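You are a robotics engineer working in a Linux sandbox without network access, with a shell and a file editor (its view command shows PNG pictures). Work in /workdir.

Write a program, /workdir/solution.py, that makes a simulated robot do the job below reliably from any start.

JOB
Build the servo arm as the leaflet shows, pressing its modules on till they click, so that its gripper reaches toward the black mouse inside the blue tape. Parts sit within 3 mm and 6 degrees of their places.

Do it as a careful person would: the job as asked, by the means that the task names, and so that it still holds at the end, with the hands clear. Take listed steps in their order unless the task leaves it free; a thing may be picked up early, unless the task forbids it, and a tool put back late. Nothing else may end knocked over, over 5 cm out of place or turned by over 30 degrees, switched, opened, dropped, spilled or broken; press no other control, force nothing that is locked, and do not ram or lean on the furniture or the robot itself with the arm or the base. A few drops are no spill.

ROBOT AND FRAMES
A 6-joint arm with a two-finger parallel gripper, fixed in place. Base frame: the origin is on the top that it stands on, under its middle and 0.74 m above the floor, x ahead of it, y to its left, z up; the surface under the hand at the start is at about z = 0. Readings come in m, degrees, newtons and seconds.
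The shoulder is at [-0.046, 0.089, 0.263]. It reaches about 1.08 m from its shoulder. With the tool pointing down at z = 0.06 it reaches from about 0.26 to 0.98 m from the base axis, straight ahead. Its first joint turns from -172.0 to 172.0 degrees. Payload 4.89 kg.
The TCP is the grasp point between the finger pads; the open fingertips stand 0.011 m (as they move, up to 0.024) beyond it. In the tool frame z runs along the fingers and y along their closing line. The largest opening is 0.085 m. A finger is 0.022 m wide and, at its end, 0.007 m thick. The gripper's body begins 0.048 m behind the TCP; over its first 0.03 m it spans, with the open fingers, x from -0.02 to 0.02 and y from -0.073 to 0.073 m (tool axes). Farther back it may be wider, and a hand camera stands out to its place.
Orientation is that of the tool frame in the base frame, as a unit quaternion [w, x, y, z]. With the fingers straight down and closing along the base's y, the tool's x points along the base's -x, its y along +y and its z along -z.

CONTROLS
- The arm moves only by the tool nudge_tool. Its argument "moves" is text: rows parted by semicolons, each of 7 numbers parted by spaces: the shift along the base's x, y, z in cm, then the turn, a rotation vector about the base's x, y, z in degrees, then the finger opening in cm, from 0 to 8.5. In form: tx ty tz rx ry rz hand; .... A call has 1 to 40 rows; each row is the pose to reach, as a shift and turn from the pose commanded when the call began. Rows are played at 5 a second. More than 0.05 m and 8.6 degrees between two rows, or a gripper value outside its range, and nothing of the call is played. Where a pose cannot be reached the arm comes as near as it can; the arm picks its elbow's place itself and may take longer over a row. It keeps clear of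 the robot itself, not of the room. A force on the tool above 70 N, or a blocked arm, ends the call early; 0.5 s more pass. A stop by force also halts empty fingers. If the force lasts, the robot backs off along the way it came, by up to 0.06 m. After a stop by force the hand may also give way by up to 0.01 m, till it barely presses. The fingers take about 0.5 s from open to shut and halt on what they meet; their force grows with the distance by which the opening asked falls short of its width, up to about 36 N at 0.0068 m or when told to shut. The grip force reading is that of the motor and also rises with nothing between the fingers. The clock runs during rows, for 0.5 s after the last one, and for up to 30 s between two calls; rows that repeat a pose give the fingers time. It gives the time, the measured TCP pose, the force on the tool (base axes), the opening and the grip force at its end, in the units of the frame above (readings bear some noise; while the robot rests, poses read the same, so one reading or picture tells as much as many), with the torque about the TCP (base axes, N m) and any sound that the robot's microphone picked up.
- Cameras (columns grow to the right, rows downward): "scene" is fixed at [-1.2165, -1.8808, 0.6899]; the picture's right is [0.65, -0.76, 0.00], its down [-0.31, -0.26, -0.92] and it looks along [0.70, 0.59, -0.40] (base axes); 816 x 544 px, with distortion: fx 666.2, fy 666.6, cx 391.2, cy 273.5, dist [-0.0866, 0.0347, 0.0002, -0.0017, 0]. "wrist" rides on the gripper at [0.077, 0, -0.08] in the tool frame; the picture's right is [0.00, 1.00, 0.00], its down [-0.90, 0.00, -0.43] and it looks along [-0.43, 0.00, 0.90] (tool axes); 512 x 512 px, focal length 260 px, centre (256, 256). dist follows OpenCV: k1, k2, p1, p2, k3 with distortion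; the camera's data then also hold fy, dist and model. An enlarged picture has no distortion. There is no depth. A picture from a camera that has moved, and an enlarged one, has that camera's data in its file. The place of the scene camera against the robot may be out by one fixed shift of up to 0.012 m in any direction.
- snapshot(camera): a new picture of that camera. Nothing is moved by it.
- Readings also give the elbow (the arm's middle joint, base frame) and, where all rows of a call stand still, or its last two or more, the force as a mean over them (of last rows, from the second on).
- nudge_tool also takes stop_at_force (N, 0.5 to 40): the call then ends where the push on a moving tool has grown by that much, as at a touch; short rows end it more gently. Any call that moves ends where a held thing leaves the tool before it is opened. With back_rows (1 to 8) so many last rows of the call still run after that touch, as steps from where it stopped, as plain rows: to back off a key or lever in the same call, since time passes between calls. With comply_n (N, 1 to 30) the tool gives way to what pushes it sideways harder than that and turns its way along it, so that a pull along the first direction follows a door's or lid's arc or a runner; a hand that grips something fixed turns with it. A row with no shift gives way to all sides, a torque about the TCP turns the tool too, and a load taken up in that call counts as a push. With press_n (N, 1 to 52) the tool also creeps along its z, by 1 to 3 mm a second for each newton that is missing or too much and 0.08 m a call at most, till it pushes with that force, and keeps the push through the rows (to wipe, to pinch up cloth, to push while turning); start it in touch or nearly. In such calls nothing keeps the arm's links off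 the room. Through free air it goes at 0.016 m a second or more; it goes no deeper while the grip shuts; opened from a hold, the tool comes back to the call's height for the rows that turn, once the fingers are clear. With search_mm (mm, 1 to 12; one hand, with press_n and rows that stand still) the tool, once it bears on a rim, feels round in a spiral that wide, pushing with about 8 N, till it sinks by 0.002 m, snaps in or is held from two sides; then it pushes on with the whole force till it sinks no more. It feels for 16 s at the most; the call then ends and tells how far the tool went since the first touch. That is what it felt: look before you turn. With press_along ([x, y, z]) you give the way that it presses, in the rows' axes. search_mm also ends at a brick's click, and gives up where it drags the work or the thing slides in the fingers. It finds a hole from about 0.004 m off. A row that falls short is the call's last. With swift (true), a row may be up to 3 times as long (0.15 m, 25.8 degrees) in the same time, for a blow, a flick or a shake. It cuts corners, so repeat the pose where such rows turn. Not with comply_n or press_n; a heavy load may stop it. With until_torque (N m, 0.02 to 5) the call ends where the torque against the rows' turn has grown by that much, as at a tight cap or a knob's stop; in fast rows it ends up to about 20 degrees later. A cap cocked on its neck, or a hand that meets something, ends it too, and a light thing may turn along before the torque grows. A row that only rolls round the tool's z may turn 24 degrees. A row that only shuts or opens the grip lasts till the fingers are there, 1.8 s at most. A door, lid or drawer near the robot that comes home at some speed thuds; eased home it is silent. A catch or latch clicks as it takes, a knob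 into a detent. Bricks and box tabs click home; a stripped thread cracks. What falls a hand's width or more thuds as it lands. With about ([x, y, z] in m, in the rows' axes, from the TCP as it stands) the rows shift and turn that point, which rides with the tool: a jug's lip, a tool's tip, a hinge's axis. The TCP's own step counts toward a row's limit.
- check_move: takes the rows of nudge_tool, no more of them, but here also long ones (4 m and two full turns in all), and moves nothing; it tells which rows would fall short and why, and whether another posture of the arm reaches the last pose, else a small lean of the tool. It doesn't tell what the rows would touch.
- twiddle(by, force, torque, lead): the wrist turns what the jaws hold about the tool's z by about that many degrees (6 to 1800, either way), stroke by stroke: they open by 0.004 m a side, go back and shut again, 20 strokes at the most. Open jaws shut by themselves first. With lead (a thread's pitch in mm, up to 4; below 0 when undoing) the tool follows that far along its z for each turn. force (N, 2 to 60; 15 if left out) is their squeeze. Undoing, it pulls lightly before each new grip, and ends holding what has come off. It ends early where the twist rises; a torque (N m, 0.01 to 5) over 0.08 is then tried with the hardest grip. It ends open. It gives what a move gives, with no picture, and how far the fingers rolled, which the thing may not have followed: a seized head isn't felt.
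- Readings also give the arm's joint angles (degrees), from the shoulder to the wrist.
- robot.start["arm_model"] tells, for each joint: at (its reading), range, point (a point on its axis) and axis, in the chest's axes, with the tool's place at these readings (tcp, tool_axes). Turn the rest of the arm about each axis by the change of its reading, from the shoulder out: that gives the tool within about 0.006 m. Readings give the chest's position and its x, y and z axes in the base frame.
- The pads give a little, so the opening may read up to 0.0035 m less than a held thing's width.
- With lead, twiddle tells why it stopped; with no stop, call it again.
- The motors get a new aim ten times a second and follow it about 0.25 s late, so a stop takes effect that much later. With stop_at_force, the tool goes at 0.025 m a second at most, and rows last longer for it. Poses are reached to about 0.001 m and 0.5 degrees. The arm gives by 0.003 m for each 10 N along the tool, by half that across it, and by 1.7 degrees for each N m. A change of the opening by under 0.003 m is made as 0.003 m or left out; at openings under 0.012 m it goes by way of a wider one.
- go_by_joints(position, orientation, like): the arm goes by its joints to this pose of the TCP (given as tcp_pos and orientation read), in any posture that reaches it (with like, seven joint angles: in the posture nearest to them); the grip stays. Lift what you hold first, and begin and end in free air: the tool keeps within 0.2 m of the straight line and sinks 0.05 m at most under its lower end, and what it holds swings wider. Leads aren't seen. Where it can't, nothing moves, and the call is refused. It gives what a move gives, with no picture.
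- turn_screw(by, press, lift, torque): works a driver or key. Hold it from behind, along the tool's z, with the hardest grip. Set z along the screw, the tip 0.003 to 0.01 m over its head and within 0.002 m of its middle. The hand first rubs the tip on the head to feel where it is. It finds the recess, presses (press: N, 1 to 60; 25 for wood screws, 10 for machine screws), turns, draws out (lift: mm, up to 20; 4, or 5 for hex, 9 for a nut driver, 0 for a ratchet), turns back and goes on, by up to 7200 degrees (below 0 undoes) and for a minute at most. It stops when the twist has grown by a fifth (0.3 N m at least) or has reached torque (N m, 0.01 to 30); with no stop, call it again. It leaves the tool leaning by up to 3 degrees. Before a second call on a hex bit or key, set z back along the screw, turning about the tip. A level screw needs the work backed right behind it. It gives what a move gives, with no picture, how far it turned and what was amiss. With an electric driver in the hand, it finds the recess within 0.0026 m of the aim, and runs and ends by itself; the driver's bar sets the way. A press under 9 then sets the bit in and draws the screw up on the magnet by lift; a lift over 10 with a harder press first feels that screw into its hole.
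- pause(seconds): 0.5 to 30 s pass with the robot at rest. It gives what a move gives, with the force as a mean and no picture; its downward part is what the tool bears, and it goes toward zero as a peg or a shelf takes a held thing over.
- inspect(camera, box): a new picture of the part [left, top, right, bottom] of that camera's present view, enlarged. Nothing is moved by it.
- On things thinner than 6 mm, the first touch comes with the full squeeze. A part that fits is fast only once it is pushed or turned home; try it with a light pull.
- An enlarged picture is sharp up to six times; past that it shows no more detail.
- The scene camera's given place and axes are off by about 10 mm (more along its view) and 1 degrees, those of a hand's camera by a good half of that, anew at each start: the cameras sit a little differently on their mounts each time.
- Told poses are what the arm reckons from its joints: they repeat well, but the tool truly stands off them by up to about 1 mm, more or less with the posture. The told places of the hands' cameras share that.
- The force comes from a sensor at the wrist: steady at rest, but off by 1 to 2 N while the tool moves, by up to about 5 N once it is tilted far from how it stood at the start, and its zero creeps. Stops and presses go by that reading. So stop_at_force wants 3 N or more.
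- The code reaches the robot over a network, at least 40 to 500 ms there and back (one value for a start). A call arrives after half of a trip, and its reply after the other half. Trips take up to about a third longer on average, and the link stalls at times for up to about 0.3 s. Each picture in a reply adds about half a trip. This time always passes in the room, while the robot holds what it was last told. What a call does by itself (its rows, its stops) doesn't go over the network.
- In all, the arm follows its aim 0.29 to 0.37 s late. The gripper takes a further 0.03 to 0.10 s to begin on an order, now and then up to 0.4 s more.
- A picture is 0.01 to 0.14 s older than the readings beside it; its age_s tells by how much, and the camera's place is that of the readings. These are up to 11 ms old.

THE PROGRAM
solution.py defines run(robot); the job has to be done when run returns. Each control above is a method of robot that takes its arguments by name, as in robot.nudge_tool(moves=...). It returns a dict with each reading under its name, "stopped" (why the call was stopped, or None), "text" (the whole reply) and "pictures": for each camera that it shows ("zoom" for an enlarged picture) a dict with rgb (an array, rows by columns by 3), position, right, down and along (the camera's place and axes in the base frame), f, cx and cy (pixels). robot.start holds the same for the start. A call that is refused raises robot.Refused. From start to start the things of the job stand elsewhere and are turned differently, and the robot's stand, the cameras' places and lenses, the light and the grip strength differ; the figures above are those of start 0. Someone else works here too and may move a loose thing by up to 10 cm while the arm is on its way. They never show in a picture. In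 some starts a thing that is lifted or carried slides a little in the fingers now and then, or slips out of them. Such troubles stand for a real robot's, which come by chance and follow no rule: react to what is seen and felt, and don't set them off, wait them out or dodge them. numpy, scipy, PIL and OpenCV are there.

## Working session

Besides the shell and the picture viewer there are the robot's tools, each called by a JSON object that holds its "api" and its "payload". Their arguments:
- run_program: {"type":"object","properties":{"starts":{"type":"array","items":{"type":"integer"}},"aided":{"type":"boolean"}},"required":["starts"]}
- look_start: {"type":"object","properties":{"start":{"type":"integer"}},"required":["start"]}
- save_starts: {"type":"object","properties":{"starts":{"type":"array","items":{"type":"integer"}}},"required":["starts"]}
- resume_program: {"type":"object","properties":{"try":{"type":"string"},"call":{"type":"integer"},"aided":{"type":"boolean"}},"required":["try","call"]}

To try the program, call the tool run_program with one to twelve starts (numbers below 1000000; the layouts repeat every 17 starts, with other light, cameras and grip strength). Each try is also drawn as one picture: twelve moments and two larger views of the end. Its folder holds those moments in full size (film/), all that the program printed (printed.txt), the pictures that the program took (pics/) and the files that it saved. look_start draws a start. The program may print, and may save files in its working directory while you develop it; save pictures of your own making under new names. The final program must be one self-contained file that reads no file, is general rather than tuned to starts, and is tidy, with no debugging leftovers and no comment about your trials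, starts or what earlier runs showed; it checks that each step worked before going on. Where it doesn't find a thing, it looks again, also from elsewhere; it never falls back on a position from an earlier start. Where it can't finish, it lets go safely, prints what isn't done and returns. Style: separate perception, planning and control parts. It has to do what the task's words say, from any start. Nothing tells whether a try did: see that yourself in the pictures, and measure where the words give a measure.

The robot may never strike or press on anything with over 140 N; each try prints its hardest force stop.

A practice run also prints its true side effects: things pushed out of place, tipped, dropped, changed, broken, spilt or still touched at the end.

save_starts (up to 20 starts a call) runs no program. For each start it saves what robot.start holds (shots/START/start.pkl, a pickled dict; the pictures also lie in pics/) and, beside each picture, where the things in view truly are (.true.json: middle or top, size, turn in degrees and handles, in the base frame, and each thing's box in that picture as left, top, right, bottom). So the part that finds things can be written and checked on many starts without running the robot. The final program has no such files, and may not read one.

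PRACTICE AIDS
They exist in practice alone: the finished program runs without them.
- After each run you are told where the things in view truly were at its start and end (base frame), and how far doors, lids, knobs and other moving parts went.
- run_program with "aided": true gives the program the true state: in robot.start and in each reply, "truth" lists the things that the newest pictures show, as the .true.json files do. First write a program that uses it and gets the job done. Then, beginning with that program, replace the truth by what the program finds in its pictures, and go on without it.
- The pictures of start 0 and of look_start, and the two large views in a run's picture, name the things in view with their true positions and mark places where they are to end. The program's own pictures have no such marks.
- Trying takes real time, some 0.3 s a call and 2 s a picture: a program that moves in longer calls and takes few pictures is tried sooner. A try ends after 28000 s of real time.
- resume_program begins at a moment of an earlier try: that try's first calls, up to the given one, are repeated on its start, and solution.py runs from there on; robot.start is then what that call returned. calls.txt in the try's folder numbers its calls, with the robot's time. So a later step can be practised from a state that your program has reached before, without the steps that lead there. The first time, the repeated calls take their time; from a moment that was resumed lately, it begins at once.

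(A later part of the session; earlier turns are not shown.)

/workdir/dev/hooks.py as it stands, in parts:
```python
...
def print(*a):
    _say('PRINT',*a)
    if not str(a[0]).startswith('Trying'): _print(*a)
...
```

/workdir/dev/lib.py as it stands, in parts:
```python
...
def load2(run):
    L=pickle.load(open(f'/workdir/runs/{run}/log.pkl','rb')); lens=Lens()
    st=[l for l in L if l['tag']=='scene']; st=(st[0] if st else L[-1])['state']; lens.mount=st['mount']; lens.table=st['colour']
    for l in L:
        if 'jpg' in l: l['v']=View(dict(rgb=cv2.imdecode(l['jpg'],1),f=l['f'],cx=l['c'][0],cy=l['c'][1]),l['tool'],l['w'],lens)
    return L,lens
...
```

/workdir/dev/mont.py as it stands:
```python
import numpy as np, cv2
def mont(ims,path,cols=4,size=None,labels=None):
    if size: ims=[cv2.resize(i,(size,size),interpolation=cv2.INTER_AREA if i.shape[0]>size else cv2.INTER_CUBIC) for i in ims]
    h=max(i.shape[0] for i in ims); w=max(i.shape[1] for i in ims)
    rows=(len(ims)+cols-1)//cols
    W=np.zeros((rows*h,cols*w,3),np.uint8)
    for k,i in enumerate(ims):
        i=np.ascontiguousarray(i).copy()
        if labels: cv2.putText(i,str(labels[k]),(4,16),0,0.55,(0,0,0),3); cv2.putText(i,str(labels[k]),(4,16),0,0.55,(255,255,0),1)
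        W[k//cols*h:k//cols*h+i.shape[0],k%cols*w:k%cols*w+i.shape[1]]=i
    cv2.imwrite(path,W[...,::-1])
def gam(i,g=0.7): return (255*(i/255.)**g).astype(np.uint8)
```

```bash
cd /workdir; grep -nE "PRINT|DROP|SLIP|advance|TRUTH" runs/025_start23/log.txt | cut -c1-170 | tail -75
```

```text
22:[142 261s] DROP mouse at [ 565.4 -378.4   98.3]
23:[142 261s] PRINT Trying again: test drop.
26:[147 269s]    TRUTH moved mouse [0.543, -0.425, 0.016] -> [0.538, -0.416, 0.016] -161.0 0
30:[159 285s] advance mouse
36:[174 316s] advance mouse
42:[190 350s] advance stop button
44:[200 372s] DROP stop button at [ 560.4 -246.3   89. ]
45:[200 372s] PRINT Trying again: test drop.
48:[205 381s]    TRUTH moved stop button [0.647, -0.056, 0.013] -> [0.581, -0.219, 0.029] 73.0 101
54:[235 430s] advance stop button
61:[258 475s] advance stop button
75:[283 525s] advance controller
79:[293 547s] DROP controller at [ 387.  -230.5   55.5]
80:[293 547s] PRINT Trying again: test drop.
83:[299 561s]    TRUTH moved controller [0.311, -0.11, 0.012] -> [0.379, -0.207, 0.012] 150.0 0
89:[329 612s] advance controller
98:[354 664s] advance base servo
100:[364 680s] DROP base servo at [ 828.3 -388.5  124.1]
101:[364 680s] PRINT Trying again: test drop.
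104:[369 687s]    TRUTH moved base servo [0.866, -0.428, 0.024] -> [0.896, -0.467, 0.01] -164.0 90
110:[399 737s] advance base servo
116:[414 768s] advance base servo
123:[430 803s] advance base servo
125:[440 821s] SLIP base servo [ 641.7 -384.   123.9]
126:[440 821s] PRINT Trying again: the part slipped out of the fingers.
133:[463 861s] advance base servo
142:[488 905s] advance turntable
146:[498 924s] DROP turntable at [ 795.7 -492.2   53.3]
147:[498 924s] PRINT Trying again: test drop.
154:[521 958s] advance turntable
160:[536 985s] advance turntable
169:[562 1034s] advance shoulder servo
173:[572 1053s] DROP shoulder servo at [ 760.3 -494.8   58.4]
174:[572 1053s] PRINT Trying again: test drop.
177:[577 1062s]    TRUTH moved shoulder servo [0.862, -0.642, 0.024] -> [0.771, -0.5, 0.024] -33.0 0
182:[595 1092s] advance shoulder servo
190:[620 1139s] advance upper arm link
197:[645 1185s] DROP upper arm link at [ 682.4 -502.3  217.2]
198:[645 1185s] PRINT Trying again: test drop.
201:[650 1194s]    TRUTH moved upper arm link [0.647, -0.579, 0.039] -> [0.656, -0.619, 0.013] 102.0 90
206:[668 1221s] advance upper arm link
213:[691 1274s] advance upper arm link
222:[716 1331s] advance elbow servo
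229:[739 1377s] advance forearm
238:[765 1423s] advance counterweight
240:[775 1442s] DROP counterweight at [ 666.7 -464.   298.8]
241:[775 1442s] PRINT Trying again: test drop.
244:[780 1454s]    TRUTH moved counterweight [0.664, -0.468, 0.008] -> [0.666, -0.47, 0.008] -175.0 0
250:[810 1501s] advance counterweight
252:[820 1519s] SLIP counterweight [ 692.5 -433.   297.9]
253:[820 1519s] PRINT Trying again: the part slipped out of the fingers.
256:[825 1528s]    TRUTH moved counterweight [0.666, -0.47, 0.008] -> [0.603, -0.413, 0.008] -121.0 180
262:[855 1580s] advance counterweight
273:[916 1703s] SLIP counterweight [ 603.1 -412.8  190. ]
274:[916 1703s] PRINT Trying again: the part slipped out of the fingers.
282:[951 1766s] advance counterweight
303:[1059 1963s] PRINT Trying again: the counterweight could not be approached.
305:[1061 1967s] advance counterweight
326:[1169 2165s] PRINT Trying again: the counterweight could not be approached.
328:[1171 2169s] advance counterweight
355:[1263 2382s] PRINT Trying again: the counterweight does not go on.
362:[1291 2429s] advance counterweight
379:[1328 2553s] PRINT Trying again: the counterweight does not go on.
386:[1356 2600s] advance counterweight
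390:[1372 2635s] SLIP counterweight [ 767.7 -470.5  281.6]
391:[1372 2635s] PRINT Trying again: the part slipped out of the fingers.
399:[1407 2699s] advance counterweight
418:[1452 2828s] PRINT Trying again: the counterweight does not go on.
425:[1480 2876s] advance counterweight
448:[1547 3050s] PRINT Trying again: the counterweight does not go on.
455:[1575 3097s] advance counterweight
477:[1640 3268s] PRINT Trying again: the counterweight does not go on.
484:[1668 3314s] advance counterweight
503:[1711 3443s] PRINT Trying again: the counterweight does not go on.
508:[1720 3464s] PRINT Not built in: counterweight, wrist servo, gripper, camera
```

```bash
cd /workdir && sed -n 244,362p runs/025_start23/log.txt | cut -c1-230; cat runs/025_start23/printed.txt | tail -5
```

```text
[780 1454s]    TRUTH moved counterweight [0.664, -0.468, 0.008] -> [0.666, -0.47, 0.008] -175.0 0
[786 1461s]    seek counterweight 1.08 [ 666. -469.    8.] tilt 0 up [-0. -0.  1.]; 0.55 [ 636. -241.   56.] tilt 90 up [-0.  1.  0.]; 0.48 [ 642. -220.   28.] tilt 90 up [-0.  1.  0.] TRUE [ 666. -470.    8.] tilt 0 (2.4s)
[798 1479s]    study counterweight 1.15 [ 666. -470.    8.] tilt 0 up [-0. -0.  1.] 4 views TRUE [ 666. -470.    8.] tilt 0 (2.1s)
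[798 1479s] review
[804 1489s]    examine battery 1.11 [-0.23  0.78 -0.03] [ 0.    0.   -0.15] (0.4s)
[810 1501s]    examine mouse 0.83 [ 0.99 -0.54  0.08] [ 0.   -0.   -0.89] (0.6s)
[810 1501s] advance counterweight
[813 1506s]    examine counterweight 0.82 [ 0.02 -0.55  0.04] [0.   0.   0.13] (0.2s)
[820 1519s] SLIP counterweight [ 692.5 -433.   297.9]
[820 1519s] PRINT Trying again: the part slipped out of the fingers.
[820 1519s] recover
[822 1522s] find_again counterweight
[825 1528s]    TRUTH moved counterweight [0.666, -0.47, 0.008] -> [0.603, -0.413, 0.008] -121.0 180
[831 1536s]    seek counterweight 0.54 [ 603. -413.    8.] tilt 180 up [ 0. -0. -1.]; 0.34 [ 602. -313.   15.] tilt 90 up [-0.  1.  0.]; 0.33 [ 617. -314.   56.] tilt 90 up [ 0. -1.  0.] TRUE [ 603. -413.    8.] tilt 180 (3.3s)
[843 1555s]    study counterweight 0.65 [ 603. -413.    8.] tilt 0 up [ 0. -0.  1.] 4 views TRUE [ 603. -413.    8.] tilt 180 (5.5s)
[843 1555s] review
[849 1568s]    examine battery 1.14 [-0.17  0.42  0.04] [-0.    0.   -0.15] (0.3s)
[855 1580s]    examine mouse 0.83 [ 0.84 -0.45 -0.04] [ 0.   -0.   -0.95] (0.6s)
[855 1580s] advance counterweight
[858 1586s]    examine counterweight 0.55 [ 0.51 -0.18  0.01] [  0.01  -0.01 -90.04] (0.3s)
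[861 1592s]    examine counterweight 0.51 [-0.41 -0.43 -0.03] [  0.01  -0.01 -89.82] (0.2s)
[861 1592s] find_again counterweight
[870 1608s]    seek counterweight 0.63 [ 603. -413.    8.] tilt 0 up [0. 0. 1.] TRUE [ 603. -413.    8.] tilt 180 (2.0s)
[882 1626s]    study counterweight 0.67 [ 603. -413.    8.] tilt 0 up [-0.  0.  1.] 4 views TRUE [ 603. -413.    8.] tilt 180 (6.7s)
[885 1642s]    examine counterweight 0.50 [ 0.09 -0.41  0.  ] [ 0.   -0.    0.04] (0.2s)
[885 1642s] find_again counterweight
[894 1657s]    seek counterweight 0.63 [ 603. -413.    8.] tilt 0 up [ 0. -0.  1.]; 0.27 [ 630. -293.   50.] tilt 0 up [-0.  0.  1.] TRUE [ 603. -413.    8.] tilt 180 (2.6s)
[906 1676s]    study counterweight 0.67 [ 603. -413.    8.] tilt 0 up [-0. -0.  1.] 4 views TRUE [ 603. -413.    8.] tilt 180 (6.9s)
[909 1691s]    examine counterweight 0.49 [-0.34 -0.32 -0.01] [0.   0.   0.04] (0.2s)
[916 1703s] SLIP counterweight [ 603.1 -412.8  190. ]
[916 1703s] PRINT Trying again: the part slipped out of the fingers.
[916 1703s] recover
[918 1706s] find_again counterweight
[927 1721s]    seek counterweight 0.63 [ 603. -413.    8.] tilt 0 up [ 0. -0.  1.]; 0.31 [ 621. -303.   42.] tilt 90 up [-0.  1.  0.] TRUE [ 603. -413.    8.] tilt 180 (3.0s)
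[939 1740s]    study counterweight 0.68 [ 603. -413.    8.] tilt 0 up [-0.  0.  1.] 4 views TRUE [ 603. -413.    8.] tilt 180 (7.0s)
[939 1740s] review
[945 1755s]    examine battery 1.10 [-0.1   0.66 -0.05] [ 0.    0.   -0.12] (0.3s)
[951 1766s]    examine mouse 0.84 [ 1.03 -0.38  0.04] [ 0. -0. -1.] (0.6s)
[951 1766s] advance counterweight
[954 1775s]    examine counterweight 0.57 [ 0.14  0.09 -0.04] [ -0.02   0.03 179.92] (0.2s)
[957 1780s]    examine counterweight 0.52 [ 0.27 -0.4   0.01] [  0.01  -0.01 -90.04] (0.1s)
[957 1780s] find_again counterweight
[966 1794s]    seek counterweight 0.63 [ 603. -413.    8.] tilt 0 up [ 0. -0.  1.]; 0.32 [ 626. -293.    8.] tilt 0 up [-0. -0.  1.] TRUE [ 603. -413.    8.] tilt 180 (3.5s)
[978 1814s]    study counterweight 0.67 [ 603. -413.    8.] tilt 0 up [-0. -0.  1.] 4 views TRUE [ 603. -413.    8.] tilt 180 (5.9s)
[981 1824s]    examine counterweight 0.57 [0.05 0.29 0.  ] [ -0.03   0.02 180.  ] (0.2s)
[984 1830s]    examine counterweight 0.53 [ 0.24 -0.65  0.04] [  0.01  -0.01 -90.1 ] (0.2s)
[984 1830s] find_again counterweight
[993 1844s]    seek counterweight 0.61 [ 603. -413.    8.] tilt 0 up [ 0. -0.  1.] TRUE [ 603. -413.    8.] tilt 180 (2.8s)
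[1005 1863s]    study counterweight 0.67 [ 603. -413.    8.] tilt 0 up [-0. -0.  1.] 4 views TRUE [ 603. -413.    8.] tilt 180 (5.9s)
[1008 1873s]    examine counterweight 0.61 [-0.06  0.09 -0.04] [ -0.03   0.02 179.96] (0.2s)
[1011 1879s]    examine counterweight 0.53 [ 0.2  -0.61  0.04] [  0.01  -0.01 -90.08] (0.2s)
[1011 1879s] find_again counterweight
[1020 1893s]    seek counterweight 0.62 [ 603. -413.    8.] tilt 0 up [0. 0. 1.] TRUE [ 603. -413.    8.] tilt 180 (2.8s)
[1032 1912s]    study counterweight 0.66 [ 603. -413.    8.] tilt 0 up [ 0. -0.  1.] 4 views TRUE [ 603. -413.    8.] tilt 180 (5.4s)
[1035 1922s]    examine counterweight 0.54 [ 0.18  0.38 -0.01] [  0.02  -0.01 -89.96] (0.2s)
[1035 1922s] find_again counterweight
[1044 1934s]    seek counterweight 0.61 [ 603. -413.    8.] tilt 0 up [ 0. -0.  1.]; 0.30 [ 620. -301.   42.] tilt 90 up [-0.  1.  0.] TRUE [ 603. -413.    8.] tilt 180 (2.5s)
[1056 1953s]    study counterweight 0.65 [ 603. -413.    8.] tilt 0 up [-0.  0.  1.] 4 views TRUE [ 603. -413.    8.] tilt 180 (5.1s)
[1059 1963s]    examine counterweight 0.57 [-0.02  0.32 -0.02] [ -0.03   0.02 179.99] (0.2s)
[1059 1963s] PRINT Trying again: the counterweight could not be approached.
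[1059 1963s] recover
[1061 1967s] advance counterweight
[1064 1972s]    examine counterweight 0.54 [ 0.18 -0.59  0.03] [  0.01  -0.01 -90.08] (0.2s)
[1064 1972s] find_again counterweight
[1073 1986s]    seek counterweight 0.63 [ 603. -413.    8.] tilt 0 up [ 0. -0.  1.]; 0.30 [ 624. -298.   28.] tilt 90 up [ 0. -1.  0.] TRUE [ 603. -413.    8.] tilt 180 (3.1s)
[1085 2005s]    study counterweight 0.66 [ 603. -413.    8.] tilt 0 up [-0.  0.  1.] 4 views TRUE [ 603. -413.    8.] tilt 180 (7.0s)
[1088 2017s]    examine counterweight 0.59 [-0.08  0.14 -0.03] [ -0.03   0.02 179.93] (0.2s)
[1091 2023s]    examine counterweight 0.51 [ 0.32 -0.42  0.  ] [  0.01  -0.01 -90.07] (0.2s)
[1091 2023s] find_again counterweight
[1100 2037s]    seek counterweight 0.64 [ 603. -413.    8.] tilt 0 up [ 0. -0.  1.]; 0.32 [ 624. -298.   28.] tilt 90 up [ 0. -1.  0.] TRUE [ 603. -413.    8.] tilt 180 (3.4s)
[1112 2056s]    study counterweight 0.67 [ 603. -413.    8.] tilt 0 up [-0.  0.  1.] 4 views TRUE [ 603. -413.    8.] tilt 180 (5.6s)
[1115 2067s]    examine counterweight 0.60 [ 0.17  0.32 -0.01] [   0.02   -0.02 -179.95] (0.2s)
[1118 2073s]    examine counterweight 0.50 [ 0.09 -0.66  0.  ] [  0.01  -0.01 -90.06] (0.2s)
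[1118 2073s] find_again counterweight
[1127 2087s]    seek counterweight 0.62 [ 603. -413.    8.] tilt 0 up [ 0. -0.  1.]; 0.26 [ 630. -293.   50.] tilt 0 up [0. 0. 1.]; 0.25 [ 626. -309.    8.] tilt 0 up [0. 0. 1.] TRUE [ 603. -413.    8.] tilt 180 (2.8s)
[1139 2106s]    study counterweight 0.66 [ 603. -413.    8.] tilt 0 up [-0.  0.  1.] 4 views TRUE [ 603. -413.    8.] tilt 180 (5.9s)
[1142 2117s]    examine counterweight 0.61 [ 0.06  0.29 -0.04] [ -0.03   0.03 179.94] (0.2s)
[1145 2122s]    examine counterweight 0.54 [ 0.15 -0.59  0.04] [  0.01  -0.02 -90.  ] (0.2s)
[1145 2122s] find_again counterweight
[1154 2136s]    seek counterweight 0.63 [ 603. -413.    8.] tilt 0 up [ 0. -0.  1.]; 0.32 [ 623. -296.   28.] tilt 90 up [ 0. -1.  0.] TRUE [ 603. -413.    8.] tilt 180 (3.1s)
[1166 2155s]    study counterweight 0.67 [ 603. -413.    8.] tilt 0 up [-0.  0.  1.] 4 views TRUE [ 603. -413.    8.] tilt 180 (4.7s)
[1169 2165s]    examine counterweight 0.59 [ 0.2   0.38 -0.04] [ -0.02   0.03 179.84] (0.2s)
[1169 2165s] PRINT Trying again: the counterweight could not be approached.
[1169 2165s] recover
[1171 2169s] advance counterweight
[1174 2174s]    examine counterweight 0.51 [ 0.25 -0.62 -0.  ] [  0.01  -0.01 -90.01] (0.2s)
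[1174 2174s] find_again counterweight
[1183 2188s]    seek counterweight 0.63 [ 603. -413.    8.] tilt 0 up [ 0. -0.  1.]; 0.31 [ 625. -298.   28.] tilt 90 up [ 0. -1.  0.] TRUE [ 603. -413.    8.] tilt 180 (3.1s)
[1195 2208s]    study counterweight 0.68 [ 603. -413.    8.] tilt 0 up [-0.  0.  1.] 4 views TRUE [ 603. -413.    8.] tilt 180 (6.4s)
[1198 2219s]    examine counterweight 0.58 [ 0.2   0.24 -0.01] [ -0.03   0.02 179.87] (0.2s)
[1201 2225s]    examine counterweight 0.50 [ 0.06 -0.66  0.03] [  0.01  -0.01 -90.03] (0.2s)
[1201 2225s] find_again counterweight
[1210 2238s]    seek counterweight 0.63 [ 603. -413.    8.] tilt 0 up [ 0. -0.  1.]; 0.25 [ 625. -310.    8.] tilt 0 up [0. 0. 1.] TRUE [ 603. -413.    8.] tilt 180 (3.0s)
[1222 2258s]    study counterweight 0.66 [ 603. -413.    8.] tilt 0 up [0. 0. 1.] 4 views TRUE [ 603. -413.    8.] tilt 180 (6.5s)
[1225 2270s]    examine counterweight 0.56 [ 0.22 -0.21  0.03] [  0.01  -0.01 -90.17] (0.2s)
[1228 2274s]    examine counterweight 0.52 [-0.12 -0.1   0.01] [0.   0.   0.04] (0.2s)
[1236 2288s]    fit_mate [0.81] [ 0.33  0.48 -0.03] [-0.   -0.    0.06] (0.3s)
[1237 2292s]       {'stop_at_force': 6} h 15.8 [ 0.4  -0.33] F [ 0.4  0.3 -0.3] Tz 0.02 w 27.9 []
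[1238 2294s]       {'stop_at_force': 5} h 9.5 [ 0.5  -0.53] F [0.4 0.5 1.4] Tz 0.02 w 27.9 ['stopped in row 8: touch']
[1239 2296s]       {'press_n': 10} h 9.5 [ 0.4  -0.33] F [ 1.1 -0.4  9.4] Tz 0.01 w 27.9 []
[1240 2313s]       {'press_n': 10, 'search_mm': 3} h 9.5 [1.7  1.67] F [-4.1 -0.5  8.7] Tz 0.03 w 27.9 ['the tool went since the first touch: [0.0014, 0.002, -0.0001]']
[1246 2321s]    fit_mate [0.82] [ 0.17  0.27 -0.04] [-0.   -0.    0.06] (0.2s)
[1247 2324s]       {'stop_at_force': 6} h 16.2 [-0.15 -0.52] F [0.3 0.5 0.3] Tz 0.02 w 27.9 []
[1248 2326s]       {'stop_at_force': 5} h 9.6 [0.05 0.18] F [-0.3  0.4  1.5] Tz 0.02 w 27.9 ['stopped in row 8: touch']
[1249 2328s]       {'press_n': 10} h 9.7 [ 0.35 -0.32] F [ 0.1  0.7 10.4] Tz 0.02 w 27.9 []
[1250 2345s]       {'press_n': 10, 'search_mm': 3} h 9.4 [ 1.95 -0.62] F [-2.6  2.7  7.2] Tz 0.0 w 27.9 ['the tool went since the first touch: [0.0016, -0.0003, 0.0]']
[1257 2354s]    fit_mate [0.79] [ 0.23  0.35 -0.03] [-0.   -0.    0.07] (0.2s)
[1258 2357s]       {'stop_at_force': 6} h 15.6 [ 0.39 -0.61] F [0.1 0.6 0.1] Tz 0.02 w 27.9 []
[1259 2360s]       {'stop_at_force': 5} h 9.6 [ 0.49 -0.31] F [-0.3  0.5  1.4] Tz 0.03 w 27.9 ['stopped in row 8: touch']
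[1260 2362s]       {'press_n': 10} h 9.5 [ 0.19 -0.71] F [0.9 0.1 9.7] Tz 0.01 w 27.9 []
[1261 2379s]       {'press_n': 10, 'search_mm': 3} h 9.2 [ 3.09 -2.21] F [-1.6  3.1  7.2] Tz 0.0 w 27.9 ['the tool went since the first touch: [0.003, -0.0014, -0.0002]']
[1263 2382s] PRINT Trying again: the counterweight does not go on.
[1263 2382s] recover
[1265 2386s] set_aside
[1268 2395s]       {'stop_at_force': 4} h -0.4 [ 0.31 -0.22] F [0.3 0.4 1.3] Tz 0.02 w 27.9 ['stopped in row 20: touch']
[1270 2398s] find_again counterweight
[1279 2409s]    seek counterweight 0.64 [ 767. -471.    8.] tilt 0 up [0. 0. 1.]; 0.36 [ 638. -326.   28.] tilt 90 up [-0.  1.  0.] TRUE [ 753. -322.  279.] tilt 180 (stale) (2.3s)
[1291 2429s]    study counterweight 0.71 [ 767. -471.    8.] tilt 0 up [-0. -0.  1.] 4 views TRUE [ 753. -322.  279.] tilt 180 (stale) (5.7s)
[1291 2429s] advance counterweight
Not built in: counterweight, wrist servo, gripper, camera
drops 9 slips 4 other retries 8
```

```bash
cd /workdir && cat src/35_search.py
```

```text
FAINT_EDGE, CLEAR_EDGE = 0.018, 0.07


def ramp(values, zero, one):
    return np.clip((values - zero) / (one - zero), 0, 1)


def table_colour(views):
    """The commonest grey in some views."""
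    colours = np.concatenate([view.smooth[::4, ::4].reshape(-1, 3) for view in views])
    light = colours.mean(1)
    grey = (np.ptp(colours, axis=1) < 0.25 * light) & (light > 0.45 * np.percentile(light, 90))
    return np.median(colours[grey], axis=0)


@dataclass
class Grid:
    """Square cells on a plane: the frame of its first cell, the cells' size, and their numbers in x and y."""
    frame: np.ndarray
    cell: float
    size: tuple

    @classmethod
    def about(cls, frame, half, cell):
        counts = np.ceil(np.broadcast_to(half, 2) / cell).astype(int)
        return cls(frame @ pose((*(-counts * cell), 0)), cell, tuple(2 * counts + 1))

    def points(self, columns, rows):
        return apply(self.frame, np.stack([columns * self.cell, rows * self.cell, np.zeros(np.shape(rows))], -1))

    def all_points(self):
        return self.points(*np.meshgrid(*map(np.arange, self.size)))

    def cells(self, points, eye=None):
        """Where points fall on the grid: straight down, or along the rays from an eye."""
        local = apply(inverse(self.frame), points)
        if eye is not None:
            eye = apply(inverse(self.frame), eye)
            local = eye + (local - eye) * eye[2] / np.maximum(eye[2] - local[..., 2:], 5.0)
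        return local[..., :2] / self.cell

    def raised(self, height):
        return Grid(self.frame @ pose((0, 0, height)), self.cell, self.size)

    def gather(self, view, image):
        """A view's image laid on the grid."""
        camera = np.array([[view.focal, 0, view.centre[0]], [0, view.focal, view.centre[1]], [0, 0, 1]])
        matrix = camera @ (inverse(view.frame) @ self.frame)[:3, [0, 1, 3]] * [self.cell, self.cell, 1]
        flat = cv2.warpPerspective(image, matrix, self.size, flags=cv2.INTER_LINEAR | cv2.WARP_INVERSE_MAP)
        flat[matrix[2, 0] * np.arange(self.size[0]) + matrix[2, 1] * np.arange(self.size[1])[:, None] + matrix[2, 2] < 20] = 0
        return flat


def tints(ratios):
    """Darkness and two axes of hue, from colours over the table's; all are zero on the table."""
    red, green, blue = cv2.split(ratios)
    light = np.maximum(np.maximum(red, green), blue)
    warm, verdant = (red - blue) / (light + 0.15), (1.15 * green - 0.58 * (red + blue)) / (light + 0.15)
    strength = cv2.magnitude(warm, verdant)
    gain = ramp(strength, 0.1, 0.35) / (strength + 1e-6)
    return [ramp(light, 0.56, 0.34), warm * gain, verdant * gain]


def edge_channels(ratios):
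    """The edges' strength times the cosine and sine of twice their direction."""
    roots = np.sqrt(ratios)
    along_x, along_y = (cv2.Sobel(roots, cv2.CV_32F, *way, scale=0.125) for way in ((1, 0), (0, 1)))
    xx, yy, xy = (cv2.transform(a * b, np.full((1, 3), 1 / 3))
                  for a, b in ((along_x, along_x), (along_y, along_y), (along_x, along_y)))
    gain = 1.3 * ramp(np.sqrt(xx + yy), FAINT_EDGE, CLEAR_EDGE) / (xx + yy + 1e-9)
    return [cv2.GaussianBlur(channel * gain, (0, 0), 0.9) for channel in (xx - yy, 2 * xy)]


def features(ratios):
    return np.array(tints(ratios) + edge_channels(ratios))


def features_on(grid, view):
    """A view's features on a grid, and where they hold."""
    blur = 0.4 * grid.cell * view.focal / np.linalg.norm(view.frame[:3, 3] - grid.points(*np.divide(grid.size, 2)))
    ratios = grid.gather(view, cv2.GaussianBlur(view.smooth, (0, 0), max(blur, 0.3)) / view.lens.table.astype(np.float32))
    valid = cv2.erode((grid.gather(view, view.free_of_hand) > 0.9).astype(np.float32), np.ones((5, 5)))
    return features(ratios) * valid, valid


def paint(sheets, grid, eye):
    """Draws lists of (shape, pose) on a grid as an eye sees them, one below the other: colours and cover."""
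    width, height = grid.size
    canvas = np.zeros((len(sheets), 2 * height, 2 * width, 4), np.uint8)
    canvas[..., :3] = 128
    for sheet, things in zip(canvas, sheets):
        for shape, place in things:
            cuts = np.cumsum([len(solid.points) for solid in shape.solids])
            outlines = np.split((grid.cells(apply(place, shape.points), eye) * 32 + 8).astype(np.int32), cuts)
            for number in shape.back_to_front(apply(inverse(place), eye)):
                material = shape.solids[number].material
                colour = [128.0 * value for value in COLOURS[material]] + [40 if material == 'metal' else 128]
                cv2.fillConvexPoly(sheet, cv2.convexHull(outlines[number]), colour, shift=4)
    strip = cv2.resize(canvas.reshape(-1, 2 * width, 4), None, fx=0.5, fy=0.5, interpolation=cv2.INTER_AREA)
    strip = strip.astype(np.float32) / 128
    return cv2.GaussianBlur(strip[..., :3], (0, 0), 0.5), strip[..., 3]


def templates(shape, places, grid, eye):
    """For a shape in each place: the features it should show, the cells' weights (with a rim), and its cover."""
    colours, cover = paint([[(shape, place)] for place in places], grid, eye)
    weight = np.where((cover > 0.3) & (cover < 0.33), cover, cv2.dilate(np.sign(cover), np.ones((5, 5))))
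    sheets = (len(places), -1, grid.size[0])
    return features(colours).reshape(5, *sheets), weight.reshape(sheets), cover.reshape(sheets)


def backdrop(seen, things, grid, eye):
    """The tints that some known things should show, and how the features seen differ from theirs."""
    colours, cover = paint([sorted(things, key=lambda thing: apply(thing[1], thing[0].middle)[2])], grid, eye)
    expected = features(colours)
    alike = np.min([np.linalg.norm(seen[:3] - np.roll(expected[:3], way, (1, 2)), axis=0)
                    for way in itertools.product((-1, 0, 1), repeat=2)], axis=0) < 0.5
    covered = cv2.dilate(cover, np.ones((3, 3))) > 0
    edged = cv2.dilate(cv2.magnitude(*expected[3:]), np.ones((3, 3))) > 0.3
    return expected[:3], np.concatenate([(seen - expected)[:3] * ~(alike & covered), seen[3:] * ~edged])


def match(views, shape, attitudes, spot, reach, others=(), cell=2.0):
    """Tries a shape in each attitude all round a spot: the best (likeness, pose) for each attitude.

    The likeness compares what the shape would change in the known scene with what is seen to differ from it.
    """
    plane = pose(np.add(spot, (0, 0, 10)))
    places = [shifted(attitude, spot) for attitude in attitudes]
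    corners = np.concatenate([apply(place, shape.corners) for place in places])
    steps = int(reach / cell)
    sums = np.zeros((2, len(places), 2 * steps + 1, 2 * steps + 1), np.float32)
    for view in views:
        eye = view.frame[:3, 3]
        extent = Grid(plane, cell, (1, 1)).cells(corners, eye).clip(-150, 150)
        low, high = np.floor(extent.min(0)) - 4, np.ceil(extent.max(0)) + 5
        small = Grid(plane @ pose((*low * cell, 0)), cell, tuple((high - low).astype(int)))
        large = Grid(small.frame @ pose((-steps * cell, -steps * cell, 0)), cell,
                     tuple(fft.next_fast_len(int(side) + 2 * steps, real=True) for side in small.size))
        seen, valid = features_on(large, view)
        behind, seen = backdrop(seen, others, large, eye) if others else (0 * seen[:3], seen)
        behind, seen = behind * valid, seen * valid
        image = fft.rfft2(np.array([*seen, -(seen[:3] * behind).sum(0), (behind ** 2).sum(0), (seen ** 2).sum(0),
                                    0.3 + 0.7 * valid, *(-2 * behind)]))[:, None]
        for first in range(0, len(places), 24):
            wanted, weight, cover = templates(shape, places[first:first + 24], small, eye)
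            pattern = fft.rfft2(np.array([*(wanted * weight), cover, weight, (wanted ** 2).sum(0) * weight]),
                                valid.shape).conj()
            shared = (image[:6] * pattern[:6]).sum(0)
            total = (image[6:9] * pattern[5:]).sum(0) + (image[9:] * pattern[:3]).sum(0)
            sums[:, first:first + 24] += fft.irfft2([shared, total], valid.shape)[..., :2 * steps + 1, :2 * steps + 1]
    found = []
    for scores, place in zip(2 * sums[0] / np.maximum(sums[1], 1), places):
        row, column = np.unravel_index(scores.argmax(), scores.shape)
        found.append((float(scores[row, column]), shifted(place, ((column - steps) * cell, (row - steps) * cell, 0))))
    return found


def all_yaws(rest, period=360.0, step=15.0):
    return [pose(yaw=yaw) @ rest for yaw in np.arange(0, period, step)]


def read_words(shape, period, place, views):
    """Turns a standing shape so that its words read best: (how well they do, pose)."""
    grid = Grid.about(pose((0, 0, shape.high[2])), shape.high[:2] - 1, 0.4)
    sheet = np.zeros(grid.size[::-1], np.float32)
    for text, xs, ys in shape.words:
        ink = cv2.putText(np.zeros((120, 60 * len(text)), np.uint8), text, (10, 80), cv2.FONT_HERSHEY_SIMPLEX, 2, 255, 7)
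        left, top, width, height = cv2.boundingRect(ink)
        (x0, y0), (x1, y1) = np.round(grid.cells(np.c_[xs, ys, (0, 0)])).astype(int)
        sheet[y0:y1, x0:x1] = cv2.resize(ink[top:top + height, left:left + width][::-1], (x1 - x0, y1 - y0),
                                         interpolation=cv2.INTER_AREA)
    sheet = cv2.GaussianBlur(sheet, (0, 0), 2.0)[8:-8, 8:-8]
    options = []
    for turned in (place @ pose(yaw=spin) for spin in np.arange(0, 360, period)):
        flat = [Grid(turned @ grid.frame, grid.cell, grid.size).gather(view, view.smooth[..., 0])[2:-2, 2:-2] for view in views]
        flat = [cv2.GaussianBlur(image - cv2.GaussianBlur(image, (0, 0), 12), (0, 0), 1.2) for image in flat]
        options.append((np.mean([np.abs(cv2.matchTemplate(image, sheet, cv2.TM_CCOEFF_NORMED)).max() for image in flat]), turned))
    return max(options, key=score)


def judge(shape, period, found, views, others):
    """The merit of a sighting, and its pose, turned so that the shape's words read best."""
    spot = foot(shape, found.place)
    alike = match(views, shape, [shifted(found.place, -spot)], spot, 0, others, 1.5)[0][0]
    merit = 0.6 * alike + 0.4 * np.nan_to_num(found.support, nan=0.3).mean()
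    facing = [view for view in views if unit(view.frame[:3, 3] - spot) @ found.place[:3, 2] > 0.4]
    if shape.words and facing:
        legible, turned = read_words(shape, period, found.place, facing)
        return merit + 0.7 * (legible - 0.45), turned
    return merit, found.place


def polish(shape, period, place, views, others=(), reach=8.0):
    """Fits a shape near a pose, keeping its height and tilt: (merit, pose). With no reach, edges alone lead it."""
    if not views:
        return 0.0, place
    all_round = period < 90 and abs(place[2, 2]) > 0.999
    turns, sigmas = ((0,), ON_TABLE[:5] + (0.001,)) if all_round else (np.arange(-9, 10, 3), ON_TABLE)
    if reach:
        spot = foot(shape, place)
        attitudes = [pose(yaw=yaw) @ shifted(place, -spot) for yaw in turns]
        place = max(match(views, shape, attitudes, spot, reach, others), key=score)[1]
    return judge(shape, period, fit_pose(shape, place, views, sigmas, (3.5, 2.5, 1.5, 1, 0.8), others), views, others)


def examine(part, place, views, others):
    """Fits a part near where it is thought to be, also turned end for end: (merit, pose)."""
    merit, fitted = max((polish(part.shape, part.period, place, views, others, reach) for reach in (0, 14)), key=score)
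    if part.period > 180 or place[2, 2] < 0.9:
        spot = foot(part.shape, fitted)
        other = polish(part.shape, part.period, pose(spot, yaw=180) @ shifted(fitted, -spot), views, others)
        if other[0] > merit + 0.02:
            return other
    return merit, fitted


def find_board(view, spot):
    """The board's rough pose from one wide view, or None."""
    likeness, place = max(match([view], BOARD, all_yaws(rests(BOARD)[0], step=7.5), spot, 480, cell=5.0), key=score)
    return fit_board(place, view).place if likeness > 0.6 else None


def fit_board(place, view):
    return fit_pose(BOARD, place, [view], (20, 20, 20, 0.1, 0.1, 5), (18, 14, 10, 7, 5, 3, 2))


def fit_mate(assembly, board, point, view, others):
    """Fits the board's pose to the pieces on it that lie near a point, given in its frame."""
    near = [solid for solid in assembly.solids if solid.gap(np.array([point]))[0] < 55]
    far = [solid for solid in assembly.solids if solid not in near]
    others = others + [(Shape(*far), board)] if far else others
    return fit_pose(Shape(*near), board, [view], (1, 1, 0.15, 0.02, 0.02, 0.1), (2, 1.5, 1, 0.8), others)


def fit_spin(shape, place, view, others):
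    """By how much a shape is turned about its own z axis from a pose; zero if the view does not tell."""
    found = fit_pose(shape, place, [view], (1, 1, 0.3, 0.02, 0.02, 6), (2.5, 2, 1.5, 1, 0.8), others, place[:3, :3])
    return yaw_of(inverse(place) @ found.place) if found.support[0] > 0.6 else 0.0


def refit_board(assembly, board, views):
    """Finds the board with all that is built on it near its last pose."""
    attitudes = [pose(yaw=yaw_of(board) + yaw) for yaw in np.arange(-30, 31, 3)]
    rough = max(match(views, assembly, attitudes, board[:3, 3], 140, cell=4.0), key=score)[1]
    return fit_pose(assembly, rough, views, (20, 20, 0.1, 0.01, 0.01, 5), (8, 5, 3, 2, 1.5, 1, 0.8))


def fit_hold(shape, hold, view, others, wide=False):
    """Fits a held part: it can slide and turn only in the plane of the pads."""
    sigmas, reaches = ((8, 0.15, 8, 0.1, 12, 0.15), (7, 5, 3, 2, 1.5, 1, 0.8)) if wide else \
        ((0.4, 0.15, 3, 0.1, 4, 0.15), (2, 1.5, 1, 0.8))
    found = fit_pose(shape, view.tool @ hold, [view], sigmas, reaches, others, view.tool[:3, :3])
    return Sighting(inverse(view.tool) @ found.place, np.nan_to_num(found.support))


def slide_in_hand(shape, before, view, others):
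    """How a held part has moved in the tool's frame since an earlier sighting; None if the view does not tell."""
    best = fit_hold(shape, before.place, view, others)
    if best.support < 0.85 * before.support:
        centre = pose(apply(before.place, shape.middle))
        starts = [centre @ small_pose((x, 0, z, 0, tilt, 0)) @ inverse(centre) @ before.place
                  for x, z, tilt in itertools.product((0, -6, 6), (0, 7), (0, -10, 10))]
        best = max([best] + [fit_hold(shape, start, view, others, True) for start in starts], key=lambda fit: fit.support[0])
    if best.support < 0.6 * before.support:
        return None
    drawn = [view.pixels(apply(view.tool @ fit.place, shape.corners)) for fit in (before, best)]
    moved = np.linalg.norm(drawn[1] - drawn[0], axis=1).mean() * np.linalg.norm(view.lens.mount[:3, 3]) / view.focal
    return best.place @ inverse(before.place) if moved > 0.45 else np.eye(4)
```

```bash
cd /workdir && cat > dev/t26.py <<'EOF'
exec(open('/workdir/dev/lib.py').read())
L,lens=load2('025_start23')
ims=[]
for l in L:
    if 'v' in l and (786<l['call']<=798 or 831<l['call']<=843 or 1279<l['call']<=1291): ims.append(cv2.resize(l['v'].rgb,(320,320))); print(l['call'],l['tag'],l['up'])
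cv2.imwrite('/workdir/dev/o.png',np.vstack([np.hstack(ims[i:i+4]) for i in (0,4,8)])[...,::-1])
EOF
python dev/t26.py
```

```text
789 look_round look_closely
792 look_round look_closely
795 look_round look_closely
798 look_round look_closely
834 look_round look_closely
837 look_round look_closely
840 look_round look_closely
843 look_round look_closely
1282 look_round look_closely
1285 look_round look_closely
1288 look_round look_closely
1291 look_round look_closely
```

View /workdir/dev/o.png

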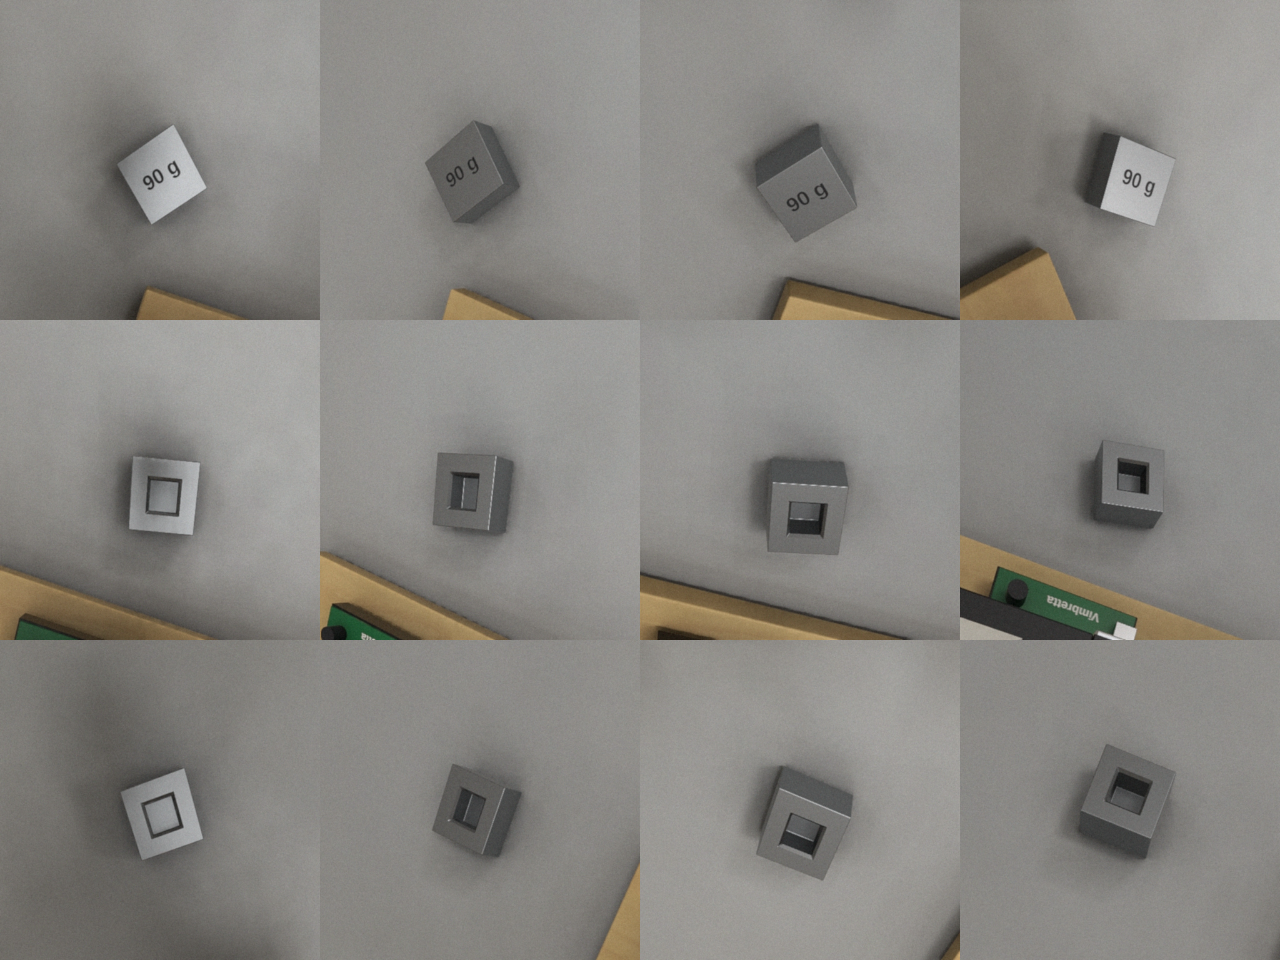

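```bash
cd /workdir && sed -n 1,175p src/37_survey.py; grep -n -A22 "^COLOURS" src/*.py | cut -c1-200
```

```text
LEAST_MERIT = 0.55


def bare_table(view):
    """For each pixel: whether it shows bare table, and whether it shows anything but the hand."""
    shrink = min(1.0, 290 / view.focal)
    ratios = cv2.resize(view.smooth, None, fx=shrink, fy=shrink, interpolation=cv2.INTER_AREA) / view.lens.table
    found = features(ratios.astype(np.float32))
    busy = ((found[:3] ** 2).sum(0) > 0.2) | ((found[3:] ** 2).sum(0) > 0.1)
    busy = cv2.morphologyEx(busy.astype(np.float32), cv2.MORPH_CLOSE, np.ones((7, 7)))
    return np.dstack([1 - cv2.resize(busy, tuple(view.size)), np.ones(view.size[::-1], np.float32)]) * view.free_of_hand[..., None]


class Relief:
    """How high things may stand on each cell of the table: up to where the views see bare table past them."""

    LEVELS = np.arange(4.0, 280, 8)

    def __init__(self, grid, views):
        self.grid = grid
        masks = [bare_table(view) for view in views]
        standing = np.ones(grid.size[::-1], bool)
        self.height = np.zeros(standing.shape)
        self.hint = np.zeros(standing.shape, bool)
        for level in self.LEVELS:
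            bare, seen = np.moveaxis(sum(grid.raised(level).gather(view, mask) for view, mask in zip(views, masks)), 2, 0)
            standing &= (seen > 0.5) & (bare < np.maximum(0.3 * seen, 0.5))
            self.height[standing] = level + 4
            if level < 120:
                self.hint |= standing | ((seen > 2.5) & (bare < (0.45 if level < 20 else 0.25) * seen))
            if level == self.LEVELS[0]:
                self.bare = (seen > 0.5) & ~standing
        solid = cv2.morphologyEx(self.bare.astype(np.uint8), cv2.MORPH_OPEN, np.ones((9, 9)))
        labels, count = ndimage.label(solid)
        largest = labels == 1 + np.argmax(ndimage.sum(solid, labels, range(1, count + 1))) if count else solid
        self.table = np.zeros(standing.shape, np.uint8)
        if largest.any():
            cv2.fillConvexPoly(self.table, cv2.convexHull(cv2.findNonZero(largest.astype(np.uint8))), 1)

    def under(self, things, margin):
        """The cells under some things, or within a margin of them."""
        mask = np.zeros(self.table.shape, np.uint8)
        for shape, place in things:
            for solid in shape.solids:
                corners = np.round(self.grid.cells(apply(place, solid.points)) * 16).astype(np.int32)
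                cv2.fillConvexPoly(mask, cv2.convexHull(corners), 1, shift=4)
        return ndimage.distance_transform_edt(1 - mask) * self.grid.cell <= margin if mask.any() else mask > 0

    def spots(self, things, spacing=24.0):
        """Points that cover what stands free on the table and is none of the given things."""
        hint = (self.hint & (self.table > 0) & ~self.under(things, 8.0)).astype(np.uint8)
        hint = cv2.morphologyEx(hint, cv2.MORPH_CLOSE, np.ones((4, 4)))
        depth = ndimage.distance_transform_edt(hint) * self.grid.cell
        near_bare = ndimage.distance_transform_edt(~self.bare) * self.grid.cell < 30
        merit = np.where(near_bare & (depth > 5), cv2.GaussianBlur(depth, (0, 0), 1.5), 0)
        found = []
        while merit.any():
            row, column = np.unravel_index(merit.argmax(), merit.shape)
            found.append(self.grid.points(column, row))
            cv2.circle(merit, (int(column), int(row)), int(max(spacing, depth[row, column] + 6) / self.grid.cell), 0, -1)
        return found

    def clutter(self, things):
        """Points on the surface of all that is none of the given things. Wide patches are taken to be flat."""
        unknown = ((self.height > 0) & (self.table > 0) & ~self.under(things, 12.0)).astype(np.uint8)
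        labels, _ = ndimage.label(cv2.morphologyEx(unknown, cv2.MORPH_OPEN, np.ones((4, 4))))
        wide = np.bincount(labels.ravel())[labels] * self.grid.cell ** 2 > 70 ** 2
        filled = self.LEVELS[:, None, None] < np.minimum(self.height, np.where(wide, 40, 120)) * (labels > 0)
        level, row, column = np.nonzero(filled & ~ndimage.binary_erosion(filled, border_value=1))
        return self.grid.points(column, row) + np.outer(self.LEVELS[level] + 4, Z)


def best_views(views, spot, count, margin=30.0):
    """The views that look down on a spot most steeply and show a margin round it."""
    ring = np.add(spot, [margin * heading(a) + (0, 0, 20) for a in range(0, 360, 90)])
    shown = [view.sample(view.free_of_hand, view.pixels(ring)[None]).ravel() * view.holds(view.pixels(ring)) for view in views]
    merits = [unit(view.frame[:3, 3] - spot)[2] + share.mean() - 0.12 * np.linalg.norm(view.frame[:3, 3] - spot) / view.focal
              for view, share in zip(views, shown)]
    return [views[k] for k in np.argsort(merits)[::-1][:count] if shown[k].mean() > 0.7]


def could_be(shape, seen):
    """Whether some features hold the hues and the darkness that a shape needs."""
    materials = {solid.material for solid in shape.solids if solid.material != 'black' or solid is shape.solids[0]}
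    dark, warm, verdant = seen[:3]
    amounts = {'blue': warm < -0.5, 'red': (warm > 0.4) & (verdant < -0.15), 'green': verdant > 0.25,
               'wood': warm > 0.5, 'gloss': dark > 0.5, 'black': dark > 0.3}
    return all(amounts[material].sum() >= 4 for material in materials & amounts.keys())


def recognise(kinds, spots, views, known):
    """Finds standing things at some spots. The kinds map names to (shape, period); gives the poses by name."""
    guesses = {name: [] for name in kinds}
    for spot in spots:
        chosen = best_views(views, spot, 2)
        for name, (shape, period) in kinds.items():
            if chosen and could_be(shape, features_on(Grid.about(pose(spot), shape.radius + 20, 2.0), chosen[0])[0]):
                attitudes = all_yaws(rests(shape)[0], period, 15 if shape.radius < 70 else 10)
                guesses[name].append(max(match(chosen, shape, attitudes, spot, max(20, shape.radius / 2)), key=score))
    polished = [(*polish(shape, period, place, best_views(views, foot(shape, place), 4), known), name)
                for name, (shape, period) in kinds.items() for place in best_guesses(guesses[name], period, 3)]
    found = {}
    for merit, place, name in sorted(polished, key=score, reverse=True):
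        taken = [(kinds[other][0], there) for other, there in found.items()] + known
        if merit > LEAST_MERIT and name not in found and not overlaps(kinds[name][0], place, taken):
            found[name] = place
    return found


def best_guesses(guesses, period, count, least=0.3):
    """The best few distinct poses out of some (likeness, pose)."""
    spins, chosen = np.array([turn((0, 0, angle)) for angle in np.arange(0, 360, period)]), []
    for likeness, place in sorted(guesses, key=score, reverse=True):
        if likeness < least or len(chosen) == count:
            break
        steps = [inverse(other) @ place for other in chosen]
        if all(np.linalg.norm(step[:3, 3]) > 8 or (spins * step[:3, :3]).sum((1, 2)).max() < 2.8 for step in steps):
            chosen.append(place)
    return chosen


def resting_attitudes(part):
    step = 15 if part.shape.radius < 70 else 10
    return [attitude for rest in rests(part.shape, part.period)
            for attitude in all_yaws(rest, part.period if abs(rest[2, 2]) > 0.999 else 360, step)]


def seek(part, views, floors, others):
    """Where a part may lie on some floors, given as (middle, reach): a few (merit, pose) far apart, the best first."""
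    shape, polished, found = part.shape, [], []
    guesses = [guess for middle, reach in floors
               for guess in match(views, shape, resting_attitudes(part), middle, reach, others, 2.5)]
    for place in best_guesses(guesses, part.period, 40, 0.15):
        spot = foot(shape, place)
        crowd = sum(np.linalg.norm(foot(shape, other) - spot) < 30 for _, other in polished)
        if crowd < 5 and len(polished) < 12 and not overlaps(shape, place, others, 10.0):
            polished.append(polish(shape, part.period, place, best_views(views, spot, 4), others))
    for merit, place in sorted(polished, key=score, reverse=True):
        if merit > 0.25 and all(np.linalg.norm(foot(shape, other) - foot(shape, place)) > 35 for _, other in found):
            found.append((merit, place))
    return found[:3]


def study(part, guess, views, levels, others):
    """Fits a part that lies about as guessed, resting on one of some levels or else anyhow: (merit, pose)."""
    shape, period, middle = part.shape, part.period, apply(guess, part.shape.middle)
    guesses = [found for level in levels
               for found in match(views, shape, resting_attitudes(part), np.r_[middle[:2], level], 30, others)]
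    best = max([polish(shape, period, place, views, others) for place in best_guesses(guesses, period, 6, -1)], key=score)
    if best[0] > 0.85:
        return best

    def tried(places, reach):
        spot = middle - (0, 0, 10)
        return match(views, shape, [shifted(place, -spot) for place in places], spot, reach, others, 2.5)

    def about_middle(place, step):
        centre = pose(apply(place, shape.middle))
        return centre @ step @ inverse(centre) @ place

    lays = [laid(shape, up)[:3, :3] for up in unlike(directions(200), period, 24)]
    turned = [turn((0, 0, yaw)) @ lay for lay in lays for yaw in range(0, 360, 20)]
    guesses += tried([guess] + [pose(middle - axes @ shape.middle, axes) for axes in turned], 20)
    for angle, rise in ((14, 8), (7, 4)):
        steps = [small_pose((0, 0, z * rise, *np.multiply(way, angle)))
                 for *way, z in itertools.product((-1, 0, 1), repeat=4)]
        guesses = tried([about_middle(place, step) for place in best_guesses(guesses, period, 6, -1) for step in steps], 8)
    free = max([judge(shape, period, fit_pose(shape, place, views, ANYHOW, (4, 3, 2.5, 2, 1.5, 1, 0.8), others), views, others)
                for place in best_guesses(guesses, period, 6, -1)], key=score)
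    shift = np.linalg.norm(apply(free[1], shape.middle) - apply(best[1], shape.middle))
    same = shift < 1.5 and angle_between(free[1][2, :3], best[1][2, :3]) < 4
    return best if same or free[0] < best[0] + 0.03 else free

src/30_edges.py:8:COLOURS = {
src/30_edges.py-9-    'table': (1, 1, 1), 'black': (0.26, 0.26, 0.26), 'gloss': (0.2, 0.2, 0.2), 'wheel': (0.36, 0.36, 0.37),
src/30_edges.py-10-    'white': (1.35, 1.32, 1.26), 'metal': (1, 1, 1), 'steel': (0.72, 0.72, 0.72), 'shaded steel': (0.52, 0.52, 0.52),
src/30_edges.py-11-    'blue': (0.45, 0.58, 1.05), 'red': (1.1, 0.36, 0.32), 'yellow': (0.7, 0.54, 0.22), 'green': (0.42, 0.66, 0.52),
src/30_edges.py-12-    'wood': (1.25, 1.0, 0.65), 'tape': (0.4, 0.7, 1.1), 'tan': (0.62, 0.57, 0.45), 'paper': (1.2, 1.15, 1.1),
src/30_edges.py-13-    'socket': (0.42, 0.42, 0.42),
src/30_edges.py-14-}
src/30_edges.py-15-FICKLE = ('metal', 'steel', 'shaded steel', 'yellow', 'socket')     # these look much lighter or darker with the light
src/30_edges.py-16-
src/30_edges.py-17-
src/30_edges.py-18-class Lens:
src/30_edges.py-19-    """What is learnt of the wrist camera: where it truly sits on the tool, and how it shows the table."""
src/30_edges.py-20-
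src/30_edges.py-21-    def __init__(self):
src/30_edges.py-22-        self.mount = TOLD_MOUNT.copy()
src/30_edges.py-23-        self.table = np.full(3, 128.0)
src/30_edges.py-24-
src/30_edges.py-25-
src/30_edges.py-26-class View:
src/30_edges.py-27-    """One picture of the wrist camera, with the tool's pose and opening at that moment."""
src/30_edges.py-28-
src/30_edges.py-29-    def __init__(self, picture, tool, opening, lens):
src/30_edges.py-30-        self.rgb = picture['rgb']
```

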